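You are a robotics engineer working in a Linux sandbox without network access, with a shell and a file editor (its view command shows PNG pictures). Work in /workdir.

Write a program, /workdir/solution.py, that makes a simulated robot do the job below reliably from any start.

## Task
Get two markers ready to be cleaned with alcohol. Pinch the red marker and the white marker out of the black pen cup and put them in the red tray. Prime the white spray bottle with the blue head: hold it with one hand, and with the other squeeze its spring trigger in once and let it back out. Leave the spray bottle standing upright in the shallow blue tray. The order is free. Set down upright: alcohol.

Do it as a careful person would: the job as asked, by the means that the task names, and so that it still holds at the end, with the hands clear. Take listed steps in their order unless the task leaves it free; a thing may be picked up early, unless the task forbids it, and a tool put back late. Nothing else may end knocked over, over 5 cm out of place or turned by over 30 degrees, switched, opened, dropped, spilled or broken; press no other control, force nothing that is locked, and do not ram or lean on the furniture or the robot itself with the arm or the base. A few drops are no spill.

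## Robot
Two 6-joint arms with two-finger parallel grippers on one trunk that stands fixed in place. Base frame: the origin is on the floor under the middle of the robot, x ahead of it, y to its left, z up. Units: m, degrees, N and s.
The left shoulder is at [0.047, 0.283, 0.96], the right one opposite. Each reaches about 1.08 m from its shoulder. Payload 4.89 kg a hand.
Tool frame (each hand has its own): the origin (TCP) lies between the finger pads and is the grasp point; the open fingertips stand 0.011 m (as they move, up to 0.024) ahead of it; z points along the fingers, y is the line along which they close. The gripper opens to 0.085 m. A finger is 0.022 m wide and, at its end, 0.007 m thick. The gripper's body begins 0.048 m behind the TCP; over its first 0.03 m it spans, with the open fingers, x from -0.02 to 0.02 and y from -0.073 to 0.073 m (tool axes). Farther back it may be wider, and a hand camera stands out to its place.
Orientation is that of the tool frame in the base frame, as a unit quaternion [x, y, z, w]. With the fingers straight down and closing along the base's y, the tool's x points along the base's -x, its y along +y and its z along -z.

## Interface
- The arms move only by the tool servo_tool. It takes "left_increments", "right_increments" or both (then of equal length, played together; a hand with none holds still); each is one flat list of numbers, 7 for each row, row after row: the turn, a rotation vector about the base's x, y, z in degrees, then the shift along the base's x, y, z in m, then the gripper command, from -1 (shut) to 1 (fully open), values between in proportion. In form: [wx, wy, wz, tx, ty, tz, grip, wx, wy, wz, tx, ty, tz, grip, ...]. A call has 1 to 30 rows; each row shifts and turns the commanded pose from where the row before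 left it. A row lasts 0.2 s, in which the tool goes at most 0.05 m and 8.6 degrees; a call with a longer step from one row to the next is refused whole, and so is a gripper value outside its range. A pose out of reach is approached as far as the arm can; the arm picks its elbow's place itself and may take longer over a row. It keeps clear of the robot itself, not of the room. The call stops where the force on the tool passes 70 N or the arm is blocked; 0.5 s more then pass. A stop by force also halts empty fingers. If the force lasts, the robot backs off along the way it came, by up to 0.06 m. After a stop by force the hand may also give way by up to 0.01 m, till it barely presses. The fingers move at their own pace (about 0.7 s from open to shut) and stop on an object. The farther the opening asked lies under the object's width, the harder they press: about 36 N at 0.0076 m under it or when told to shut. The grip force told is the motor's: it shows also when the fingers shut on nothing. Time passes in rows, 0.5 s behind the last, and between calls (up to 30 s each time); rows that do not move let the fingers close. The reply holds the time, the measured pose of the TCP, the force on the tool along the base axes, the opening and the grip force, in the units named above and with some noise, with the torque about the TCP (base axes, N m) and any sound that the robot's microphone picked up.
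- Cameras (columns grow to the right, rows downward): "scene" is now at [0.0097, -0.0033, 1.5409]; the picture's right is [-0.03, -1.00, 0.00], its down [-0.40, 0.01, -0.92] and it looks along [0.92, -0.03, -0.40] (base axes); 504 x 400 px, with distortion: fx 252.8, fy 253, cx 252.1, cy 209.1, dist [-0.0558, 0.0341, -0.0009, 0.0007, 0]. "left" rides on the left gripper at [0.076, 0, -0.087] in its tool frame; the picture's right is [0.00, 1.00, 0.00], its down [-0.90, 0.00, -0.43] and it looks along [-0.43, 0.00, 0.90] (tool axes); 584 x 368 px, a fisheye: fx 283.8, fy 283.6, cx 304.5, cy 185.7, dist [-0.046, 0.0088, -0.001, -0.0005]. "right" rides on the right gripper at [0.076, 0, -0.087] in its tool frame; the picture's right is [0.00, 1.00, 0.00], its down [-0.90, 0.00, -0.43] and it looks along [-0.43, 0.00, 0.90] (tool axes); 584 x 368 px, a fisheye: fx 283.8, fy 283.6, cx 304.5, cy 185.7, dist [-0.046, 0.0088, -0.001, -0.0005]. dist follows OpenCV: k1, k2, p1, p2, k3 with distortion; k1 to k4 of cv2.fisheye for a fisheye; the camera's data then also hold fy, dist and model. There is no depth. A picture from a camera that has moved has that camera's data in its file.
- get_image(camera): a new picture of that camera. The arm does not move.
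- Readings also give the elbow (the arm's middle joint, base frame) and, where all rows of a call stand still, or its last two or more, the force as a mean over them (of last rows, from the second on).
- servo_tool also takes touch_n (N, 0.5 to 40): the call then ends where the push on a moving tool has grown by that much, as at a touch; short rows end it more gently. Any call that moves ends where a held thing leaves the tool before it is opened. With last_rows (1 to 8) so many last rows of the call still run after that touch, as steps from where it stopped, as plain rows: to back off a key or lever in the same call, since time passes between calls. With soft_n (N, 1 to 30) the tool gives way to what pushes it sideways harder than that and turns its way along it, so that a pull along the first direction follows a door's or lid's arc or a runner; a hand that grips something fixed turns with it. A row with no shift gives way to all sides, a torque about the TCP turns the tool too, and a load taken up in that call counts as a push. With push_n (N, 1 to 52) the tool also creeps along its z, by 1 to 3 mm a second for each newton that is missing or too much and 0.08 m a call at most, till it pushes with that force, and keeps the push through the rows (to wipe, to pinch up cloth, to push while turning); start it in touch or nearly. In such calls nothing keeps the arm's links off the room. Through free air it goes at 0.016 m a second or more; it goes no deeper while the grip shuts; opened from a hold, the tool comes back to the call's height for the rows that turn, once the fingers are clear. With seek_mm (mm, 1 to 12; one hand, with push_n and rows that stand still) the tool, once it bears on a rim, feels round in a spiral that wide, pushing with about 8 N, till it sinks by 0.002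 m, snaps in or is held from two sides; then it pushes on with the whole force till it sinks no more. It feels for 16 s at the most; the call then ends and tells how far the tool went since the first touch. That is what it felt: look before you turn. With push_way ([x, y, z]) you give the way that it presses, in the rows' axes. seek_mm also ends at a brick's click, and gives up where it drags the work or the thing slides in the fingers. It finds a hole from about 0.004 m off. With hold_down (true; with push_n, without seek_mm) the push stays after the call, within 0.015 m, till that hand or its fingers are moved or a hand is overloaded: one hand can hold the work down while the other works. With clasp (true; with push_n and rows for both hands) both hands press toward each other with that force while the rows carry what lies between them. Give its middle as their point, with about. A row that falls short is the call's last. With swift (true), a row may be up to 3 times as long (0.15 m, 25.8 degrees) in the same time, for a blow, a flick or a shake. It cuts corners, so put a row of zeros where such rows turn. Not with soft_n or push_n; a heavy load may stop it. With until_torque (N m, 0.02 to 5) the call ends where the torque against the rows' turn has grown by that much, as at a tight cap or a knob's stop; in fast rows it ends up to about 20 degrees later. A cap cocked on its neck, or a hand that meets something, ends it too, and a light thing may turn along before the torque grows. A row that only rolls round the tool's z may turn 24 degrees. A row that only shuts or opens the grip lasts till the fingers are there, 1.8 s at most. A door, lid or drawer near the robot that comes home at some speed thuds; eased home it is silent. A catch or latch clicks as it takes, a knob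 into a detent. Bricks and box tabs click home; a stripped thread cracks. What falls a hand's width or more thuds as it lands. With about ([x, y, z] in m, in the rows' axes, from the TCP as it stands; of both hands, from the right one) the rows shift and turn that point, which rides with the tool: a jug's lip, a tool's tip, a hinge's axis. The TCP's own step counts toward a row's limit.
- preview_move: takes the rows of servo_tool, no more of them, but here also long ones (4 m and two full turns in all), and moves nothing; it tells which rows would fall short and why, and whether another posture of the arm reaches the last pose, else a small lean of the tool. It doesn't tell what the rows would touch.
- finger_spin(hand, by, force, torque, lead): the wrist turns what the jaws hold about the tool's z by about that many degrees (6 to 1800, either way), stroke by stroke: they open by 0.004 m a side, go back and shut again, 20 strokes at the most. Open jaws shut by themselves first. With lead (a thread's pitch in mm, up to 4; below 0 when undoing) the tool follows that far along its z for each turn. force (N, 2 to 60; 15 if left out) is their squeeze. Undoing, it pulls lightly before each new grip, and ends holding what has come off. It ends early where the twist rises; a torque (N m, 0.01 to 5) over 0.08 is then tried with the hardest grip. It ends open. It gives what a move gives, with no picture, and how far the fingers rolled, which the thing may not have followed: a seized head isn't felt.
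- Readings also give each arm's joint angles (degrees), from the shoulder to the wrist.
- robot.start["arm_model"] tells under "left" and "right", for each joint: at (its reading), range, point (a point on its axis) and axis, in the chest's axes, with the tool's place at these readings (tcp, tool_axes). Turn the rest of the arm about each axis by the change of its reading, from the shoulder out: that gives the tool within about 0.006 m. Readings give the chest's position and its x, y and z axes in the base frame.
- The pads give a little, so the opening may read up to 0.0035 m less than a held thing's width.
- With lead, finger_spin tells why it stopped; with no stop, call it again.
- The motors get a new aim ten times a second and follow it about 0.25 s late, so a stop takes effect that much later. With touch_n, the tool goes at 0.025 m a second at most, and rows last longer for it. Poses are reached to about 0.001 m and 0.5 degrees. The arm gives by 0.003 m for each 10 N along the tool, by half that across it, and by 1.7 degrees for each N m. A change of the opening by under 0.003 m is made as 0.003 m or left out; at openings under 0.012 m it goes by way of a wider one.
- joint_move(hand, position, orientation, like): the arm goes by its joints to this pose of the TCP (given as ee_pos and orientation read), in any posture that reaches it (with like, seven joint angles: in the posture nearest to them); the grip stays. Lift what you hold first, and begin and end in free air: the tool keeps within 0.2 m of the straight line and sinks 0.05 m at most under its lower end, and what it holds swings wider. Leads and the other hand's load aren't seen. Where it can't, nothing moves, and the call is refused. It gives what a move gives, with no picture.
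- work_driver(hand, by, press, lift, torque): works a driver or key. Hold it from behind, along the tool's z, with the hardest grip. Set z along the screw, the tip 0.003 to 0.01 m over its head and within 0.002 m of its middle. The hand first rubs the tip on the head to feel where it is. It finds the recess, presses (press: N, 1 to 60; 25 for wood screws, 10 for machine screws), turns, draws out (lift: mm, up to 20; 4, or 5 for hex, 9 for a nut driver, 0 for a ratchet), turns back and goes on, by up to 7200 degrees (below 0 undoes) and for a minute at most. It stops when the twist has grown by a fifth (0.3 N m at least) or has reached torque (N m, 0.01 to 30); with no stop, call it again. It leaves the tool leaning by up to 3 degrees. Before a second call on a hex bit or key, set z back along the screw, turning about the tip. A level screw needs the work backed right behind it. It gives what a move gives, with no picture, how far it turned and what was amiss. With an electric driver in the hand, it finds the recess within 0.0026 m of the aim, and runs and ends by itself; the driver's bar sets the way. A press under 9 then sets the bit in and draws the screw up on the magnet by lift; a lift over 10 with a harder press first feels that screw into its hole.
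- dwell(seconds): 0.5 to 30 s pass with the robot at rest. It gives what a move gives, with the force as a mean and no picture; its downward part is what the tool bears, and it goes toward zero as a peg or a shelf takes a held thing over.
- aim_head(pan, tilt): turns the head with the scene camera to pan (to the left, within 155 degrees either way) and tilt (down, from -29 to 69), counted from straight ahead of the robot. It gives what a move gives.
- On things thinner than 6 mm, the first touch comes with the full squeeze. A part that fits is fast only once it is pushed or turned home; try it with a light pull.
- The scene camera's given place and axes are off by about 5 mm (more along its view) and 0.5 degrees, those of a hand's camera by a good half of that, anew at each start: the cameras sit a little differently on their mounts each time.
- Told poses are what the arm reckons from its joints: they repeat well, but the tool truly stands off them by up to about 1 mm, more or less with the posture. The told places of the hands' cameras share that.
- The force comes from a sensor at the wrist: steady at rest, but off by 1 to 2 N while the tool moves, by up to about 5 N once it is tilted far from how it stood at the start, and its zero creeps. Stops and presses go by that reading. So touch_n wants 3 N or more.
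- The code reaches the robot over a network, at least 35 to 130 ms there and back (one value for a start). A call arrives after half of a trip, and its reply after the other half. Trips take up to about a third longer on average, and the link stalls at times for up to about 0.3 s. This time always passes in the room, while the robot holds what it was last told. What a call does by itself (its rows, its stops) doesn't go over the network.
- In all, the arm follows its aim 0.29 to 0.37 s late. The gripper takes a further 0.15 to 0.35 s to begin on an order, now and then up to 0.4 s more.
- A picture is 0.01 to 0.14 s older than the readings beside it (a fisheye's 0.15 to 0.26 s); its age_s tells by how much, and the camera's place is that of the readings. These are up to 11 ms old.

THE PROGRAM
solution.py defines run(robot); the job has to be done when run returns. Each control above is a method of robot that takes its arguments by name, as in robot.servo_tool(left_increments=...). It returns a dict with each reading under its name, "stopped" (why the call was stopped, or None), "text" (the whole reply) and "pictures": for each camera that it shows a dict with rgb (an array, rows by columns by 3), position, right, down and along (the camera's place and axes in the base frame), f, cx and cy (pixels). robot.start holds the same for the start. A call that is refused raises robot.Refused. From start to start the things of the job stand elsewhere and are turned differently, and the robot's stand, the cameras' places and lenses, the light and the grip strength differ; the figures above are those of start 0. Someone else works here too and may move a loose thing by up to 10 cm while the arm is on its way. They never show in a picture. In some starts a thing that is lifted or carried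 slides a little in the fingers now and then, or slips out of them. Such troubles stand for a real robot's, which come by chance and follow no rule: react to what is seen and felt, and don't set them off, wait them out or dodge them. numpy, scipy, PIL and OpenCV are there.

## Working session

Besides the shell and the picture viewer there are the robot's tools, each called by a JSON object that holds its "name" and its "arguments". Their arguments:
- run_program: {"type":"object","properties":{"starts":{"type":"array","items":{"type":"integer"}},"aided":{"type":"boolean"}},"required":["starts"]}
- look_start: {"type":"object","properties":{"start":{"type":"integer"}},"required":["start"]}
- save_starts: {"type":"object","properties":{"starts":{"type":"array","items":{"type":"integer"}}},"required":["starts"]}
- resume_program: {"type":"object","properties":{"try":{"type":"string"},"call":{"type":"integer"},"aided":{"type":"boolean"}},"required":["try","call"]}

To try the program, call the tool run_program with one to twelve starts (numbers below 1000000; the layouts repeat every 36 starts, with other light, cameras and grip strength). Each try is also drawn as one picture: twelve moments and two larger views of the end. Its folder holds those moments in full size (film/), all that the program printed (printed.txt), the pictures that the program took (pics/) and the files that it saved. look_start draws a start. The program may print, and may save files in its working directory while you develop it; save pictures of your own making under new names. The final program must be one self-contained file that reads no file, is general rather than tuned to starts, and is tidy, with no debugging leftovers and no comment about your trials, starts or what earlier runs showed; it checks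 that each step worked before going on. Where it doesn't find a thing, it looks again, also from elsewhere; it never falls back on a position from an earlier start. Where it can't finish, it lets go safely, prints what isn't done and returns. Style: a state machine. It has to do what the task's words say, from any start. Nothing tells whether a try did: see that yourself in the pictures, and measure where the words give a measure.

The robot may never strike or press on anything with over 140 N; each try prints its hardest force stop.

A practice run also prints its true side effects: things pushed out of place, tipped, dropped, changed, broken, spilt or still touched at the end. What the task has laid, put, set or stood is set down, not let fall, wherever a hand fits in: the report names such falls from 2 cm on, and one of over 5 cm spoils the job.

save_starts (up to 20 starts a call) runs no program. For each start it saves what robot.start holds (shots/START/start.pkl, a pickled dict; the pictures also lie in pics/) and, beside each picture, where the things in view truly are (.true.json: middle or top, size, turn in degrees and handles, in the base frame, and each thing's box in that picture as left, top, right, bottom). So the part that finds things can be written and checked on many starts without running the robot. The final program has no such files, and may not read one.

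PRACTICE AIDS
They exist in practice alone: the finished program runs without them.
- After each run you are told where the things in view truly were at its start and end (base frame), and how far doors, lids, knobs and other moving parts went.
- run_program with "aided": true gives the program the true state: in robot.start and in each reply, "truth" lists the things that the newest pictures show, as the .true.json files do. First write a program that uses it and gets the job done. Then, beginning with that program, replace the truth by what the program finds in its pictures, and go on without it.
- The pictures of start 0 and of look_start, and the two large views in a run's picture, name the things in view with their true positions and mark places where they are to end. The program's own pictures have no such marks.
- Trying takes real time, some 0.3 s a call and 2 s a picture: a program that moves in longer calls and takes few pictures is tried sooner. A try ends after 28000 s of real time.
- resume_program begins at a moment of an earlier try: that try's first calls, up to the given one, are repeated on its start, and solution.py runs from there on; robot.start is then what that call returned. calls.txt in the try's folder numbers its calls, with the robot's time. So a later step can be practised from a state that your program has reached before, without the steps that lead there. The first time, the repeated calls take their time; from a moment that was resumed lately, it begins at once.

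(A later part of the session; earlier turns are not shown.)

```bash
cd /workdir && ls && cat build.sh && wc -l src/*.py dev/*.py && cat src/a_head.py
```

```text
all.sh
build.sh
dev
ds.py
explib.py
extra.json
grips.py
holds.py
kin.py
m1.txt
m2.txt
mock.py
mocksol.py
mont.py
pics
runs
shots
solution.py
src
start0
summ.py
t.py
t2.py
v
vis.py
#!/bin/bash
cd /workdir
case $1 in
truth) cat src/a_head.py src/b_arm.py src/c_world.py src/d_plan.py src/e_drive.py dev/logged.py dev/truth_eyes.py src/g_job.py dev/tail.py > ${2:-solution.py};;
esac
  237 src/a_head.py
  144 src/b_arm.py
  119 src/c_world.py
  280 src/d_plan.py
  123 src/e_drive.py
  281 src/g_job.py
   17 dev/exp1.py
   52 dev/logged.py
   19 dev/tail.py
   54 dev/truth_eyes.py
 1326 total
"""Lays the red and the white marker in the red tray, primes the spray bottle and stands it in the blue tray.

The head camera finds the things roughly; the hand cameras measure them by fitting their outlines. Every move is
planned on a model of the arms and of what stands on the desk. The job itself is the state machine in Job.
Units are m, degrees and N; a pose is a 4 x 4 matrix in the base frame.
"""
import itertools
from collections import Counter, namedtuple
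from enum import Enum, auto
from functools import cached_property

import cv2
import numpy as np
from scipy import ndimage, optimize
from scipy.spatial.distance import cdist
from scipy.spatial.transform import Rotation, Slerp

DESK = 1.05
UP = np.array([0.0, 0.0, 1.0])


class Setback(Exception):
    """A step did not work out; the job takes stock and goes on."""


# ---------------------------------------------------------------- geometry

def unit(vector):
    return vector / np.maximum(np.linalg.norm(vector, axis=-1, keepdims=True), 1e-12)


def dot(a, b):
    return np.sum(a * b, axis=-1)


def triple(x, y, z):
    return np.stack(np.broadcast_arrays(x, y, z), axis=-1).astype(float)


def way(heading, pitch=0.0):
    """The direction with this heading that points down by pitch."""
    heading, pitch = np.radians(heading), np.radians(pitch)
    return triple(np.cos(heading) * np.cos(pitch), np.sin(heading) * np.cos(pitch), -np.sin(pitch))


def heading_of(vector):
    return np.degrees(np.arctan2(vector[..., 1], vector[..., 0]))


def frame(origin, x, z):
    origin, x, z = np.broadcast_arrays(origin, x, z)
    pose = np.zeros(origin.shape[:-1] + (4, 4))
    pose[..., :3, :] = np.stack([x, np.cross(z, x), z, origin], axis=-1)
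    pose[..., 3, 3] = 1.0
    return pose


def standing(origin, yaw=0.0):
    return frame(origin, way(yaw), UP)


def aimed(origin, heading, pitch, camera_up):
    """A tool pose whose fingers close along a level line."""
    return frame(origin, way(heading, pitch - 90.0) * (1 if camera_up else -1), way(heading, pitch))


def twist(shift=(0, 0, 0), turn=(0, 0, 0)):
    pose = np.eye(4)
    pose[:3, :3] = Rotation.from_rotvec(turn, degrees=True).as_matrix()
    pose[:3, 3] = shift
    return pose


def shifted(pose, shift):
    return frame(pose[..., :3, 3] + shift, pose[..., :3, 0], pose[..., :3, 2])


def backed(pose, distance):
    return shifted(pose, -distance * pose[..., :3, 2])


def placed(pose, points):
    return points @ np.swapaxes(pose[..., :3, :3], -1, -2) + pose[..., None, :3, 3]


def turn_between(a, b):
    return Rotation.from_matrix(b[..., :3, :3] @ np.swapaxes(a[..., :3, :3], -1, -2)).as_rotvec(degrees=True)


def apart(a, b):
    """The distance and the angle between two poses."""
    return np.linalg.norm(b[..., :3, 3] - a[..., :3, 3], axis=-1), np.linalg.norm(turn_between(a, b), axis=-1)


def line(a, b, spacing=0.012):
    """Poses on the straight way from a to b."""
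    distance, angle = apart(a, b)
    share = np.linspace(0, 1, int(max(distance / spacing, angle / 4)) + 2)[:, None]
    axes = Rotation.from_rotvec(share * turn_between(a, b), degrees=True).as_matrix() @ a[:3, :3]
    return frame(a[:3, 3] + share * (b[:3, 3] - a[:3, 3]), axes[:, :, 0], axes[:, :, 2])


def combinations(*values):
    return [grid.ravel() for grid in np.meshgrid(*values, indexing="ij")]


def balls(xs, ys, zs, radius):
    return np.column_stack(combinations(xs, ys, zs, [radius]))


def rim_distance(points, half, corner):
    """Signed distance, seen from above, from a rounded rectangle about the origin."""
    over = np.abs(points[..., :2]) - np.asarray(half) + corner
    return np.linalg.norm(np.maximum(over, 0), axis=-1) + np.minimum(over.max(axis=-1), 0) - corner


def ring(half, corner, z, x=0.0):
    """Points round a level rounded rectangle."""
    out = way(np.arange(9, 360, 18.0))
    return corner * out + np.sign(out) * [half[0] - corner, half[1] - corner, 0] + [x, 0, z]


# ---------------------------------------------------------------- the things

Prism = namedtuple("Prism", "half corner low high x wall", defaults=(0.0, None))


class Shape:
    """Prisms to keep clear of, convex parts that show in one colour, and balls that stand for it in the hand."""

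    def __init__(self, prisms, parts=(), load=None):
        self.prisms, self.parts, self.load = prisms, parts, load
        self.corners = np.vstack([ring(p.half, 0.0, z, p.x) for p in prisms for z in (p.low, p.high)])


def tube(half, corner, low, high, taper=0.0):
    return np.vstack([ring(np.subtract(half, taper), corner - taper, low), ring(half, corner, high)])


def slab(outline, half_width):
    return np.array([(x, y, z) for x, z in outline for y in (-half_width, half_width)])


MARKER_RADIUS, MARKER_HALF = 0.007, 0.075
CUP_RADIUS, CUP_HEIGHT = 0.045, 0.095
BODY_HALF, BODY_CORNER, NECK_RADIUS = (0.033, 0.025), 0.007, 0.015
FIGURE_RADIUS = 0.017
RED_HALF, RED_FLOOR = (0.100, 0.065), 0.004
BLUE_HALF, BLUE_FLOOR = (0.120, 0.070), 0.004
TRAY_CORNER, TRAY_WALL = 0.018, 0.004

# A marker's origin is its middle and its z runs along it. The other things have theirs in the middle of the foot.
MARKER = Shape([Prism((MARKER_RADIUS,) * 2, MARKER_RADIUS, -MARKER_HALF, MARKER_HALF)],
               [tube((MARKER_RADIUS,) * 2, MARKER_RADIUS, -MARKER_HALF, MARKER_HALF)],
               balls([0], [0], np.linspace(-0.069, 0.069, 14), MARKER_RADIUS))
CUP = Shape([Prism((CUP_RADIUS,) * 2, CUP_RADIUS, 0, CUP_HEIGHT, wall=0.004)],
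            [tube((CUP_RADIUS,) * 2, CUP_RADIUS, 0, CUP_HEIGHT)])
RED_TRAY = Shape([Prism(RED_HALF, TRAY_CORNER, 0, 0.035, wall=TRAY_WALL)], [tube(RED_HALF, TRAY_CORNER, 0, 0.035)])
BLUE_TRAY = Shape([Prism(BLUE_HALF, TRAY_CORNER, 0, 0.025, wall=TRAY_WALL)], [tube(BLUE_HALF, TRAY_CORNER, 0, 0.025)])
FIGURE = Shape([Prism((FIGURE_RADIUS,) * 2, FIGURE_RADIUS, 0, 0.052)],
               [tube((0.017,) * 2, 0.017, 0, 0.005), tube((0.0135,) * 2, 0.0135, 0.035, 0.048)])
TRUNK = Shape([Prism((0.14, 0.14), 0.08, 0, 1.65)])
# The bottle's x runs toward the nozzle. Of its parts, the blue head is what the cameras go by.
BOTTLE = Shape([Prism(BODY_HALF, BODY_CORNER, 0, 0.103), Prism((NECK_RADIUS,) * 2, NECK_RADIUS, 0.1, 0.18),
                Prism((0.050, 0.012), 0.002, 0.179, 0.212, 0.009), Prism((0.011, 0.012), 0.002, 0.168, 0.18, -0.029),
                Prism((0.006, 0.007), 0.002, 0.142, 0.186, 0.041)],
               [slab([(-0.033, 0.200), (-0.024, 0.209), (0.042, 0.212), (0.045, 0.209), (0.045, 0.190),
                      (0.012, 0.181), (-0.017, 0.179), (-0.038, 0.179)], 0.012),
                slab([(-0.040, 0.170), (-0.037, 0.168), (-0.017, 0.179), (-0.033, 0.200)], 0.012)],
               np.vstack([balls([-0.022, 0, 0.022], [-0.014, 0.014], [0.012, 0.04, 0.065, 0.09], 0.013),
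                          balls([0], [0], [0.125, 0.155], 0.018), balls([0.041], [0], [0.15, 0.17], 0.008),
                          balls([-0.025, 0, 0.025, 0.045], [0], [0.195], 0.019)]))


class Thing:
    def __init__(self, name, shape, colour, pose=None):
        self.name, self.shape, self.colour, self.pose = name, shape, colour, pose
        self.measured = False
        self.last_place = None

    @property
    def place(self):
        return self.pose[:3, 3]

    @property
    def middle(self):
        return np.mean(self.bounds(), axis=0)

    @property
    def upright(self):
        return self.pose[2, 2] > 0.99

    def lose(self):
        if self.pose is not None:
            self.last_place = self.place
        self.pose, self.measured = None, False

    def local(self, points):
        return (points - self.place) @ self.pose[:3, :3]

    def bounds(self):
        corners = placed(self.pose, self.shape.corners)
        return corners.min(axis=0), corners.max(axis=0)

    def distance(self, points):
        points = self.local(points)
        nearest = np.inf
        for prism in self.shape.prisms:
            side = rim_distance(points - [prism.x, 0, 0], prism.half, prism.corner)
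            if prism.wall:
                side = np.abs(side + prism.wall / 2) - prism.wall / 2
            end = np.maximum(prism.low - points[..., 2], points[..., 2] - prism.high)
            outside = np.hypot(np.maximum(side, 0), np.maximum(end, 0))
            nearest = np.minimum(nearest, outside + np.minimum(np.maximum(side, end), 0))
        return nearest


class Desk:
    """A map of the desk top: how far a place lies beyond its edge, and how much bare wood lies round a place."""
    CELL = 0.01
    CORNER = np.array([-0.5, -1.6])
    POINTS = triple(*np.meshgrid(CORNER[0] + CELL * np.arange(210), CORNER[1] + CELL * np.arange(320),
                                 indexing="ij"), DESK)

    def __init__(self, top, bare):
        self.beyond = self.CELL * (ndimage.distance_transform_edt(~top) - ndimage.distance_transform_edt(top))
        self.room = self.CELL * ndimage.distance_transform_edt(bare)

    def read(self, layer, points):
        cell = np.rint((points[..., :2] - self.CORNER) / self.CELL).astype(int)
        return layer[np.clip(cell[..., 0], 0, layer.shape[0] - 1), np.clip(cell[..., 1], 0, layer.shape[1] - 1)]

    def distance(self, points):
        beyond, above = self.read(self.beyond, points), points[..., 2] - DESK
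        return np.where(beyond > 0, np.hypot(beyond, np.maximum(above, 0)), above)
```

```bash
cd /workdir && cat src/b_arm.py src/c_world.py
```

```text
# ---------------------------------------------------------------- the arms

OPEN = 0.085
MOUNT = np.array([0.06, 0.42, 0.96])
UPPER_ARM, FOREARM, SIDE_STEP, WRIST, HAND = 0.425, 0.392, 0.134, 0.100, 0.242
JOINT_RANGE = np.array([[-120, 120], [-60, 100], [10, 155], [-62, 268], [-155, 155], [-171, 171]], float)
WRIST_LOCK = 12.0
CAMERA_AT, CAMERA_TILT = np.array([0.076, 0.0, -0.087]), 25.5
HEAD_HEIGHT = 1.53
PAD_BALLS, INNER_BALLS = 30, 18

# An arm has two postures. With the wrist flipped, the hand lies level close over the desk, its camera on top.
REST = {False: np.array([-15.0, -10, 45, 35, 90, 0]), True: np.array([-15.0, -10, 60, -40, -90, 0])}
GATE = {False: np.array([-35.0, -10, 60, 0, 25, 0]), True: np.array([-35.0, -10, 60, 0, -25, 0])}


def fingertip(width):
    """How far the fingertips stand ahead of the TCP at this opening."""
    return np.sqrt(0.0571 ** 2 - (width / 2 - 0.005) ** 2) - 0.032


def hand_balls(width):
    """Balls that fill the hand, in the tool frame: fingers, palm, camera and barrel."""
    tip, sides = fingertip(width), np.array([-1, 1])
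    knuckle = np.array([0.050 + 0.13 * width, -0.068 - 0.2 * width])
    links = np.linspace([width / 2 + 0.013, tip - 0.045], knuckle, 4)
    return np.vstack([balls([-0.007, 0, 0.007], sides * (width / 2 + 0.004), tip - np.linspace(0.004, 0.034, 5), 0.004),
                      *[balls([-0.009, 0.009], sides * y, [z], 0.011) for y, z in links],
                      balls([0], [-0.03, 0, 0.03], [-0.068, -0.092], 0.020),
                      [[0.082, 0, -0.102, 0.023], [0.052, 0, -0.117, 0.014]],
                      balls([0], [0], np.linspace(-0.262, -0.128, 6), 0.044)])


def strain(joints):
    """A cost that grows toward a stretched elbow, a locked wrist and the ends of the joints' ranges."""
    room = np.minimum(joints - JOINT_RANGE[:, 0], JOINT_RANGE[:, 1] - joints)
    room = np.concatenate([room, np.abs(joints[..., 4:5]) - WRIST_LOCK], axis=-1)
    return np.nan_to_num(np.sum(np.maximum(1 - room / 20, 0) ** 2, axis=-1), nan=np.inf)


class Cloud:
    """An obstacle made of balls."""

    def __init__(self, centres, radii):
        self.centres, self.radii = centres, radii

    def bounds(self):
        return (self.centres - self.radii[:, None]).min(axis=0), (self.centres + self.radii[:, None]).max(axis=0)

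    def distance(self, points):
        return (cdist(points, self.centres) - self.radii).min(axis=1)


class Arm:
    """The model and the last readings of one arm. The right arm is the mirror image of the left."""

    def __init__(self, name):
        self.name = name
        self.mirror = np.array([1.0, 1.0 if name == "left" else -1.0, 1.0])
        self.mount = MOUNT * self.mirror
        self.joints = self.pose = self.width = self.squeeze = self.force = None
        self.asked_width = OPEN
        self.held = self.hold = self.held_width = None
        self.camera_offset = None

    def update(self, reply):
        reading = {key[len(self.name) + 1:]: value for key, value in reply.items() if key.startswith(self.name)}
        axes = Rotation.from_quat(reading["orientation"]).as_matrix()
        self.pose = frame(np.array(reading["ee_pos"]), axes[:, 0], axes[:, 2])
        self.joints = np.delete(reading["joint angles"], 2)
        self.width, self.squeeze = reading["grip_width"], reading["grip_force"]
        self.force = np.array(reading.get("mean force", reading["wrist_force"]))
        if self.held:
            self.held.pose = self.pose @ self.hold

    @property
    def flipped(self):
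        return bool(self.joints[4] < 0)

    @property
    def load(self):
        return load_balls(self.held.shape, self.hold) if self.held else None

    def chain(self, joints):
        """The tool pose, and the links as (from, to, radius, number of balls), for rows of joint angles."""
        swing, lean, bend, tip, side, roll = np.moveaxis(np.asarray(joints, float), -1, 0)
        across = way(90 - swing)
        upper, fore, link, down = (way(-swing, angle) for angle in
                                   (lean - 90, lean + bend - 90, lean + bend - tip, lean + bend - tip + 90))
        side, roll = np.radians(side)[..., None], np.radians(roll)[..., None]
        z = np.sin(side) * down - np.cos(side) * across
        x = np.sin(roll) * np.cross(z, link) - np.cos(roll) * link
        elbow = MOUNT + UPPER_ARM * upper
        end = elbow + FOREARM * fore
        wrist = end - SIDE_STEP * across
        links = [(MOUNT + 0.12 * upper - 0.138 * across, elbow - 0.138 * across, 0.056, 7),
                 (elbow - 0.155 * across, elbow - 0.01 * across, 0.062, 4),
                 (elbow - 0.007 * across, end - 0.007 * across, 0.046, 10),
                 (end + 0.012 * across, wrist, 0.047, 5),
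                 (wrist - 0.02 * link, wrist + WRIST * link, 0.047, 4)]
        tool = frame((wrist + WRIST * link + HAND * z) * self.mirror, x * self.mirror, z * self.mirror)
        return tool, [(a * self.mirror, b * self.mirror, radius, count) for a, b, radius, count in links]

    def forward(self, joints):
        return self.chain(joints)[0]

    def inverse(self, pose, flipped):
        """The joint angles for tool poses in this posture; NaN where there are none."""
        x, z, origin = (pose[..., :3, column] * self.mirror for column in (0, 2, 3))
        centre = origin - HAND * z - MOUNT
        sign = -1 if flipped else 1
        with np.errstate(invalid="ignore"):
            heading = heading_of(centre) + np.degrees(np.arcsin(SIDE_STEP / np.hypot(centre[..., 0], centre[..., 1])))
            ahead, across = way(heading), way(heading + 90)
            side = sign * np.arccos(np.clip(-dot(z, across), -1, 1))
            slope = np.degrees(np.arctan2(sign * dot(z, ahead), sign * z[..., 2])) - 180
            link = way(heading, slope)
            wrist = centre - WRIST * link
            out, up = dot(wrist, ahead), wrist[..., 2]
            bend = np.arccos((out ** 2 + up ** 2 - UPPER_ARM ** 2 - FOREARM ** 2) / (2 * UPPER_ARM * FOREARM))
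            lean = np.arctan2(out, up) - np.arctan2(FOREARM * np.sin(bend), UPPER_ARM + FOREARM * np.cos(bend))
            tip = (np.degrees(lean + bend) - slope + 77) % 360 - 77
            roll = np.arctan2(dot(x, np.cross(z, link)), -dot(x, link))
            joints = np.stack([-heading, np.degrees(lean), np.degrees(bend), tip, np.degrees(side), np.degrees(roll)], -1)
            good = np.all((joints > JOINT_RANGE[:, 0]) & (joints < JOINT_RANGE[:, 1]), axis=-1)
            good &= np.abs(joints[..., 4]) > WRIST_LOCK
        return np.where(good[..., None], joints, np.nan)

    def body(self, joints, width, load=None):
        """Centres and radii of the balls that fill the links, the hand and its load, and how many are the links'."""
        tool, links = self.chain(joints)
        hand = hand_balls(width) if load is None else np.vstack([hand_balls(width), load])
        centres = [np.linspace(a, b, count, axis=-2) for a, b, _, count in links]
        radii = np.concatenate([np.full(count, radius) for _, _, radius, count in links])
        return np.concatenate(centres + [placed(tool, hand[:, :3])], axis=-2), np.append(radii, hand[:, 3]), len(radii)

    def cloud(self, joints=None, width=None):
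        return Cloud(*self.body(self.joints if joints is None else joints, self.width if width is None else width)[:2])


def load_balls(shape, hold):
    return np.column_stack([placed(hold, shape.load[:, :3]), shape.load[:, 3]])


# ---------------------------------------------------------------- clearance and routes

FAR = 0.06
CLUTTER = 0.02
SWERVES = [(up, back, side) for up in (0, 0.03, 0.07, 0.12, 0.19) for back in (0, 0.08, 0.18) for side in (0, -0.12, 0.12)]


class World:
    """What is known of the arms, the desk and the things on it."""

    def __init__(self):
        self.arms = [Arm("left"), Arm("right")]
        self.desk = Desk(Desk.POINTS[..., 0] > 0.45, np.zeros(Desk.POINTS.shape[:2], bool))
        self.trunk = Thing("trunk", TRUNK, None, standing(np.array([-0.03, 0, 0])))
        self.bottle = Thing("spray bottle", BOTTLE, "blue")
        self.cup = Thing("pen cup", CUP, "black")
        self.red_tray = Thing("red tray", RED_TRAY, "red")
        self.blue_tray = Thing("blue tray", BLUE_TRAY, "teal")
        self.markers = [Thing("white marker", MARKER, "white"), Thing("red marker", MARKER, "red")]
        self.figures = None

    def other(self, arm):
        return self.arms[arm is self.arms[0]]

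    def things(self, without=()):
        """The things whose places are known. What has not been measured yet counts as a block where it may be."""
        things = [self.bottle, self.cup, self.red_tray, self.blue_tray, *self.markers, *(self.figures or [])]
        if self.figures is None and self.blue_tray not in without:
            things.append(Thing("figures", Shape([Prism(BLUE_HALF, TRAY_CORNER, 0, 0.06)]), None, self.blue_tray.pose))
        if any(marker.pose is None for marker in self.markers) and self.cup not in without:
            things.append(Thing("markers", Shape([Prism((0.07, 0.07), 0.07, 0.09, 0.16)]), None, self.cup.pose))
        return [thing for thing in things if thing.pose is not None and thing not in without]

    def clearance(self, arm, joints, width=None, load=None, without=(), partner=None, obstacles=None):
        """The least gap, up to FAR, round the arm for each row of joint angles; -inf for a row out of reach.

        Unless partner tells where the other arm is, it counts as parked if its hand is empty.
        """
        joints = np.atleast_2d(joints)
        gaps = np.full(len(joints), -np.inf)
        valid = ~np.isnan(joints[:, 0])
        if not valid.any():
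            return gaps
        centres, radii, links = arm.body(joints[valid], arm.width if width is None else width, load)
        gap = np.full(centres.shape[:2], FAR)
        if obstacles is None:
            other = self.other(arm)
            partner = partner or other.cloud(None if other.held else REST[other.flipped])
            obstacles = self.things([*without, arm.held]) + [self.trunk, partner]
            gap = np.minimum(gap, self.desk.distance(centres - CLUTTER * (radii > 0.03)[:, None] * UP) - radii)
            hand, inner = slice(links + PAD_BALLS, None), slice(INNER_BALLS)
            own = np.linalg.norm(centres[:, hand, None] - centres[:, None, inner], axis=-1)
            gap[:, 0] = np.minimum(gap[:, 0], np.min(own - radii[hand, None] - radii[inner], axis=(1, 2)) + 0.01)
        for obstacle in obstacles:
            low, high = obstacle.bounds()
            reach = (radii + FAR)[:, None]
            near = np.all((centres > low - reach) & (centres < high + reach), axis=-1)
            if near.any():
                gap[near] = np.minimum(gap[near], obstacle.distance(centres[near]) - radii[near.nonzero()[1]])
        gaps[valid] = gap.min(axis=1)
        return gaps

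    def sweep(self, arm, flipped, poses, **how):
        """The least gap on straight moves through these tool poses; -inf if the arm cannot follow them."""
        joints = arm.inverse(np.concatenate([line(a, b) for a, b in zip(poses, poses[1:])]), flipped)
        if not np.all(np.abs(np.diff(joints, axis=0)) < 25):
            return -np.inf
        return self.clearance(arm, joints, **how).min()

    def route(self, arm, start, goal, level=False, margin=0.03, **how):
        """Legs (rows of joint angles) that lead from start to goal in one posture, or None.

        The legs run straight in the joints; level legs run straight in the room, so that a load stays upright.
        """
        flipped, how = bool(start[4] < 0), dict(how, partner=self.other(arm).cloud())
        ends = [arm.forward(start), arm.forward(goal)]
        end_gaps = self.clearance(arm, [start, goal], **how)
        stops = [[start], [goal]]
        for pose, found in zip(ends, stops):
            out = unit((pose[:3, 3] - arm.mount) * [1, 1, 0])
            shifts = np.array([up * UP - back * out + side * np.cross(UP, out) for up, back, side in SWERVES[1:]])
            joints = arm.inverse(shifted(pose, shifts), flipped)
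            found.extend(joints[self.clearance(arm, joints, **how) > margin])
        chains = [[start, a, b, goal] for a, b in itertools.product(*stops)]
        if not level:
            chains += [[start, a, REST[flipped], b, goal] for a, b in itertools.product(stops[0][:12], stops[1][:12])]
        legs = {}

        def leg(a, b):
            key = (a.tobytes(), b.tobytes())
            if key not in legs:
                if level:
                    joints = np.vstack([a, arm.inverse(line(arm.forward(a), arm.forward(b), 0.02), flipped)[1:]])
                else:
                    joints = np.linspace(a, b, int(np.abs((b - a) * [2, 2, 2, 1, 1, 0.5]).max() / 3) + 2)
                legs[key] = None
                if np.all(np.abs(np.diff(joints, axis=0)) < 25):
                    poses = arm.forward(joints)
                    needed = margin
                    for pose, gap in zip(ends, end_gaps):
                        distance, angle = apart(pose[None], poses)
                        needed = np.minimum(needed, gap - 0.003 + 0.05 * np.maximum(distance + angle / 500 - 0.03, 0))
                    if all(np.all(self.clearance(arm, joints[part], **how) >= needed[part])
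                           for part in (slice(2, None, 5), slice(None))):
                        legs[key] = joints
            return legs[key]

        def length(chain):
            return sum(np.linalg.norm((b - a) * [2, 2, 2, 1, 1, 0.5]) + 5 for a, b in zip(chain, chain[1:]) if a is not b)

        for chain in sorted(chains, key=length):
            pairs = [(a, b) for a, b in zip(chain, chain[1:]) if a is not b]
            if len(legs) > 500:
                break
            if all(leg(a, b) is not None for a, b in pairs[:1] + pairs[:0:-1]):
                return [leg(a, b) for a, b in pairs]
        return None
```

```bash
cd /workdir && cat src/d_plan.py
```

```text
# ---------------------------------------------------------------- plans for looking

def shortfall(gap, wanted):
    """0 for a gap as wide as wanted, 1 for none."""
    return np.clip(1 - gap / wanted, 0, None)


def plan_view(world, arms, target, distance, elevation, sights=(), subjects=()):
    """The arm and the joint angles from which a hand camera best sees the target, from another side than before."""
    heading, slope, span, off = combinations(np.arange(0, 360, 15.0), [20, 30, 40, 50, 60, 70],
                                             distance * np.array([1, 1.25, 1.6, 2.1]), [2, -16])
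    sight = way(heading, slope)
    cost = np.abs(slope - elevation) / 30 + 2 * np.log(span / distance) + np.abs(off) / 100
    for earlier in sights:
        cost += 6 * shortfall(np.degrees(np.arccos(np.clip(sight @ earlier, -1, 1))), 45)
    rays = target - np.linspace(0.1, 1, 14)[:, None, None] * span[:, None] * sight
    for thing in world.things(subjects):
        cost += 4 * shortfall(np.maximum(thing.distance(rays).min(axis=0), 0), 0.035) * (thing.bounds()[1][2] > target[2])
    options = []
    for arm, flipped, camera_up in itertools.product(arms, (False, True), (False, True)):
        poses = aimed(rays[-1], heading, slope - (CAMERA_TILT + off) * (1 if camera_up else -1), camera_up)
        joints = arm.inverse(shifted(poses, -poses[:, :3, :3] @ CAMERA_AT), flipped)
        total = cost + strain(joints) + 1.5 * (flipped != arm.flipped)
        total += np.linalg.norm(np.nan_to_num(joints - (arm.joints if flipped == arm.flipped else REST[flipped])), axis=1) / 200
        best = np.argsort(total)[:80]
        clear = world.clearance(arm, joints[best], load=arm.load) > 0.045
        options += [(total[i], arm, joints[i]) for i in best[clear]]
    if not options:
        raise Setback("no hand camera gets a view")
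    return min(options, key=lambda option: option[0])[1:]


# ---------------------------------------------------------------- plans for the markers

PINCH_OPEN, PINCH_RELEASE, PINCH_RUN = 0.040, 0.023, 0.07
LAY_HOVER = 0.055

Pinch = namedtuple("Pinch", "cost arm flipped pose lift")
Lay = namedtuple("Lay", "cost pose")


def rests_in(thing, tray):
    return thing.pose is not None and rim_distance(tray.local(thing.place), *tray.shape.prisms[0][:2]) < 0


def plan_lay(world, arm, flipped, marker, hold):
    """The best tool pose in which the marker, held like this, lies flat on the floor of the red tray."""
    tray = world.red_tray
    end, skew, across, bank = combinations([0, 180], np.arange(-36, 37, 12.0), np.arange(-0.033, 0.034, 0.0055),
                                           np.arange(-30, 31, 15.0))
    axis = way(end + skew)
    middle = across[:, None] * way(skew + 90)
    inside = -np.maximum(*(rim_distance(middle + sign * MARKER_HALF * axis, RED_HALF, TRAY_CORNER) for sign in (-1, 1)))
    inside -= TRAY_WALL + MARKER_RADIUS
    facing = hold[:3, :3].T @ [0, 0, -1.0]
    upward = np.cos(np.radians(bank))[:, None] * UP + np.sin(np.radians(bank))[:, None] * np.cross(axis, UP)
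    poses = tray.pose @ frame(middle, upward, axis) @ standing(np.zeros(3), -heading_of(facing)) @ np.linalg.inv(hold)
    load, pads = load_balls(MARKER, hold), hand_balls(2 * MARKER_RADIUS)[:PAD_BALLS]
    marker_low = placed(poses, load[:, :3])[..., 2].min(axis=1) - MARKER_RADIUS
    drop = marker_low - np.minimum(marker_low, placed(poses, pads[:, :3])[..., 2].min(axis=1) - 0.005)
    poses = shifted(poses, (DESK + RED_FLOOR + drop - marker_low)[:, None] * UP)
    joints = arm.inverse(poses, flipped)
    cost = strain(joints) + strain(arm.inverse(shifted(poses, LAY_HOVER * UP), flipped))
    cost += 2 * shortfall(inside, 0.012) + 40 * drop + np.abs(bank) / 40 + np.abs(skew) / 40
    if not any(rests_in(other, tray) for other in world.markers if other is not marker):
        cost += 4 * shortfall(np.abs(across), 0.016)
    cost[(inside < 0.002) | (drop > 0.017)] = np.inf
    keep = np.argsort(cost)[:min(200, np.isfinite(cost).sum())]
    raised = arm.inverse(shifted(poses[keep], 0.006 * UP), flipped)
    gap = world.clearance(arm, raised, PINCH_RELEASE, load, without=[marker])
    cost = np.where(gap > 0.002, cost[keep] + 3 * shortfall(gap, 0.008), np.inf)
    if not np.isfinite(cost).any():
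        return None
    return Lay(cost.min(), poses[keep][cost.argmin()])


def plan_pinch(world, marker):
    """The best way to pinch a marker where it stands or lies so that the same hand can lay it in the red tray."""
    heading, pitch, along, depth, side = combinations(np.arange(0, 360, 7.5), [30, 45, 60, 75, 89],
                                                      [0.040, 0.054, 0, -0.040], [0.010, 0.004, -0.002], [1, -1])
    z, axis = way(heading, pitch), marker.pose[:3, 2]
    y = np.cross(z, axis)
    origin = marker.place + along[:, None] * axis - (fingertip(2 * MARKER_RADIUS) - depth)[:, None] * z
    poses = frame(origin, np.cross(unit(y) * side[:, None], z), z)
    cost = (0.010 - depth) * 150 + np.abs(along) * 10 + np.abs(unit(y)[:, 2])
    keep = (np.linalg.norm(y, axis=1) > 0.6) & (world.cup.distance(origin + 0.015 * z) > 0.008)
    in_cup = np.linalg.norm(world.cup.local(marker.place)[:2]) < CUP_RADIUS
    if in_cup:
        keep &= origin[:, 2] > DESK + CUP_HEIGHT + 0.02
    foot = marker.place[2] - MARKER_HALF * abs(axis[2])
    lift = (DESK + CUP_HEIGHT + 0.02 - foot if in_cup else 0.05) * UP
    poses, cost, options = poses[keep], cost[keep], []
    for arm, flipped in itertools.product(world.arms, (False, True)):
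        joints = arm.inverse(poses, flipped)
        total = cost + strain(joints) + strain(arm.inverse(shifted(poses, lift), flipped)) + 0.3 * flipped
        total += np.linalg.norm(world.red_tray.place - arm.mount)
        joints[~np.isfinite(total)] = np.nan
        gap = world.clearance(arm, joints, 2 * MARKER_RADIUS, without=[marker])
        joints[gap < 0.001] = np.nan
        gap = np.minimum(gap, world.clearance(arm, joints, PINCH_OPEN, without=[marker]))
        total += 3 * shortfall(gap, 0.007)
        options += [Pinch(total[i], arm, flipped, poses[i], lift) for i in np.flatnonzero(gap > 0.001)]
    best, lays = None, {}
    for option in sorted(options, key=lambda option: option.cost):
        if best and option.cost > best.cost - 0.3 or len(lays) > 120:
            break
        _, arm, flipped, pose, _ = option
        hold = np.linalg.inv(pose) @ marker.pose
        key = (arm.name, flipped, *np.rint(hold[:3, 2] * 12), *np.rint(hold[:3, 3] * 200))
        if key not in lays:
            lays[key] = plan_lay(world, arm, flipped, marker, hold)
        if not lays[key] or best and option.cost + lays[key].cost > best.cost:
            continue
        if (world.sweep(arm, flipped, [backed(pose, PINCH_RUN), pose], width=PINCH_OPEN, without=[marker]) > 0.001
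                and world.sweep(arm, flipped, [pose, shifted(pose, lift)], width=0.014, without=[marker]) > 0.001):
            best = option._replace(cost=option.cost + lays[key].cost)
    return best


# ---------------------------------------------------------------- plans for the bottle

BODY, SHOULDER, NECK = 0.075, 0.119, 0.137
GRIP_RUN, GRIP_LIFT = 0.09, 0.02
TRAY_HOVER = 0.075
TRIGGER_HEIGHT, TRIGGER_RUN = 0.147, 0.10
TRIGGER_MIDDLE = 0.0100
REGRIP_COST = 3.0


class Grip:
    """A way to hold the bottle by its body, shoulder or neck. Face 0 is from behind, 180 from the nozzle's side."""

    def __init__(self, arm, height, face, short, flipped, pitch):
        self.arm, self.flipped = arm, flipped
        self.pose = aimed(height * UP - short * way(face), face, pitch, flipped)
        self.width = {BODY: 2 * BODY_HALF[face % 180 == 0], SHOULDER: 0.042, NECK: 2 * NECK_RADIUS}[height]
        self.frees_trigger = height == BODY and face % 180 == 0 and flipped and pitch <= 10
        self.cost = {BODY: 0.0, SHOULDER: 2.0, NECK: 1.0}[height] + 0.3 * (face % 180 != 0) + 0.1 * (face == 180)
        self.cost += 0.6 * (not flipped) + 50 * max(short - 0.008, 0) + pitch / 100

    def run_up(self, pose):
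        """The tool pose from which the open hand slides onto the bottle, given the one in which it grips."""
        return backed(pose, GRIP_RUN)

    def fits(self):
        """Whether the hand comes in and shuts without meeting the trigger or the head."""
        bottle, top = (Thing("", Shape(prisms), None, np.eye(4)) for prisms in (BOTTLE.prisms, BOTTLE.prisms[2:]))
        stages = [(backed(self.pose, back), OPEN) for back in (0, 0.02, 0.04)]
        for pose, width in stages + [(self.pose, (OPEN + self.width) / 2), (self.pose, self.width)]:
            hand = hand_balls(width)
            centres = placed(pose, hand[:, :3])
            if min(np.min((bottle.distance(centres) - hand[:, 3])[PAD_BALLS:]) + 0.003,
                   np.min(top.distance(centres) - hand[:, 3])) < 0.003:
                return False
        return True


def all_grips(world):
    body = itertools.product([BODY], (0, 180, 90, -90), (0.008, 0.018),
                             [(True, 0), (True, 10), (True, 18), (False, 28), (False, 38)])
    neck = itertools.product([NECK], range(0, 360, 15), [0.006], [(True, 0), (True, 12), (True, 24), (False, 32)])
    shoulder = itertools.product([SHOULDER], range(75, 286, 15), [0.011], [(True, 0), (True, 8)])
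    grips = [Grip(arm, *kind, *style) for *kind, style in [*body, *neck, *shoulder] for arm in world.arms]
    return [grip for grip in grips if grip.fits()]


def grip_cost(world, grip, feet, lift=GRIP_LIFT, margin=0.004, rough=False):
    """What it costs to take or leave the bottle with this grip at each of these poses; inf where it cannot be done."""
    arm, poses = grip.arm, feet @ grip.pose
    stages = [poses, grip.run_up(poses), shifted(poses, lift * UP)]
    joints = [arm.inverse(stage, grip.flipped) for stage in stages]
    cost = sum(strain(rows) for rows in joints) / 2
    if rough:
        return cost
    joints.append(arm.inverse(shifted(poses, (stages[1] - poses)[..., :3, 3] / 2), grip.flipped))
    gap = np.full(len(poses), FAR)
    for rows in joints:
        rows[~np.isfinite(cost) | (gap < margin)] = np.nan
        gap = np.minimum(gap, world.clearance(arm, rows, OPEN, without=[world.bottle]))
    return np.where(gap > margin, cost + 2 * shortfall(gap, 0.015), np.inf)


def tray_spots(world):
    """For each yaw, the pose in the blue tray that leaves the bottle the widest gap to figures and walls."""
    tray = world.blue_tray
    xs, ys = combinations(np.arange(-0.09, 0.091, 0.001), np.arange(-0.044, 0.045, 0.002))
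    middles, poses, gaps = triple(xs, ys, BLUE_FLOOR), [], []
    figures = [tray.local(figure.place) for figure in world.figures]
    for yaw in np.arange(0, 180, 7.5):
        turn = standing(np.zeros(3), yaw)
        outline = placed(turn, ring(BODY_HALF, BODY_CORNER, 0))[::2]
        gap = -rim_distance(middles[:, None] + outline, BLUE_HALF, TRAY_CORNER).max(axis=1) - TRAY_WALL - 0.001
        walls = gap
        for figure in figures:
            gap = np.minimum(gap, rim_distance((figure - middles) @ turn[:3, :3], BODY_HALF, BODY_CORNER) - FIGURE_RADIUS)
        best = np.argmax(gap + 0.02 * walls)
        poses += [tray.pose @ standing(middles[best], yaw + half) for half in (0, 180)]
        gaps += [gap[best]] * 2
    return np.array(poses), np.array(gaps)


def plan_stand(world, grip, spots):
    """The cost and the bottle's pose for the best place in the blue tray that this grip reaches."""
    poses, gaps = spots
    usable = gaps > 0.002
    if not usable.any():
        return np.inf, None
    cost = grip_cost(world, grip, poses[usable], TRAY_HOVER, 0.002) + 14 * shortfall(gaps[usable], 0.008)
    return cost.min(), poses[usable][cost.argmin()]


def free_feet(world, step):
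    """Poses for the bottle on bare desk, well away from its edge and from other things."""
    points = Desk.POINTS[::step, ::step].reshape(-1, 3)
    room = np.minimum(world.desk.read(world.desk.room, points), -world.desk.read(world.desk.beyond, points) - 0.02)
    for thing in world.things([world.bottle]):
        gap = thing.distance(points + (thing.middle[2] - DESK) * UP)
        if thing.shape.prisms[0].wall:
            gap = rim_distance(thing.local(points), *thing.shape.prisms[0][:2])
        room = np.minimum(room, gap)
    keep = (room > 0.055) & (np.linalg.norm(points[:, :2], axis=1) < 1.1)
    index, yaw = combinations(np.flatnonzero(keep), np.arange(0, 360, 15.0))
    return standing(points[index], yaw), shortfall(room[index], 0.12)


def trigger_pose(side, pitch):
    """Where, in the bottle's frame, the fingers span the trigger and the back of the collar."""
    return aimed(triple(TRIGGER_MIDDLE, 0, TRIGGER_HEIGHT) - 0.004 * way(side, pitch), side, pitch, camera_up=True)


def carry_route(world, arm, foot):
    """A level route on which the arm brings the bottle that it holds to this pose."""
    goal = arm.inverse(foot @ np.linalg.inv(arm.hold), arm.flipped)
    return None if np.isnan(goal[0]) else world.route(arm, arm.joints, goal, level=True, margin=0.02, load=arm.load)


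def plan_priming(world, grip):
    """Yields, best first, a pose for the bottle low over the desk, and the other hand's pose in the bottle's frame."""
    holder, presser = grip.arm, world.other(grip.arm)
    feet, crowding = free_feet(world, 3)
    options = []
    for lift, side, pitch in itertools.product((0.025, 0.06, 0.11), (90, -90), (0, 10)):
        raised, reach = shifted(feet, lift * UP), trigger_pose(side, pitch)
        joints = [holder.inverse(raised @ np.linalg.inv(holder.hold), True), presser.inverse(raised @ reach, True),
                  presser.inverse(raised @ backed(reach, TRIGGER_RUN), True)]
        cost = sum(strain(rows) for rows in joints) + crowding + 20 * lift + pitch / 30
        cost += 2 * apart(world.bottle.pose[None], feet)[0]
        options += [(cost[i], raised[i], reach, [rows[i] for rows in joints]) for i in np.flatnonzero(np.isfinite(cost))]
    options.sort(key=lambda option: option[0])
    load = holder.load
    for _, foot, reach, (held, pressing, waiting) in options[:2500]:
        partner = holder.cloud(held, grip.width)
        if (world.clearance(holder, held, grip.width, load, [world.bottle])[0] > 0.018
                and world.clearance(presser, [pressing, waiting], OPEN, None, [world.bottle], partner).min() > 0.015):
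            yield foot, reach


def plan_regrip(world, grip, next_costs):
    """Yields, best first, poses on the desk where the bottle can be left with this grip and taken with a better one."""
    feet, crowding = free_feet(world, 4)
    distance, angle = apart(world.bottle.pose[None], feet)
    cost = 2 * crowding + 2 * distance + angle / 200 + grip_cost(world, grip, feet, rough=True)
    feet, cost = feet[np.isfinite(cost)], cost[np.isfinite(cost)]
    takers = sorted((taker for taker in next_costs if np.isfinite(next_costs[taker])), key=next_costs.get)[:16]
    if not takers or not len(feet):
        return
    totals = np.array([cost + next_costs[taker] + 2 * grip_cost(world, taker, feet, 0.05, rough=True) for taker in takers])
    leaving = {}
    for flat in np.argsort(totals, axis=None)[:2000]:
        taker, spot = np.unravel_index(flat, totals.shape)
        if not np.isfinite(totals[taker, spot]):
            return
        foot = feet[spot:spot + 1]
        if spot not in leaving:
            leaving[spot] = np.isfinite(grip_cost(world, grip, foot, margin=0.012)[0])
        if leaving[spot] and np.isfinite(grip_cost(world, takers[taker], foot, 0.05, margin=0.018)[0]):
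            leaving[spot] = False
            yield foot[0]
```

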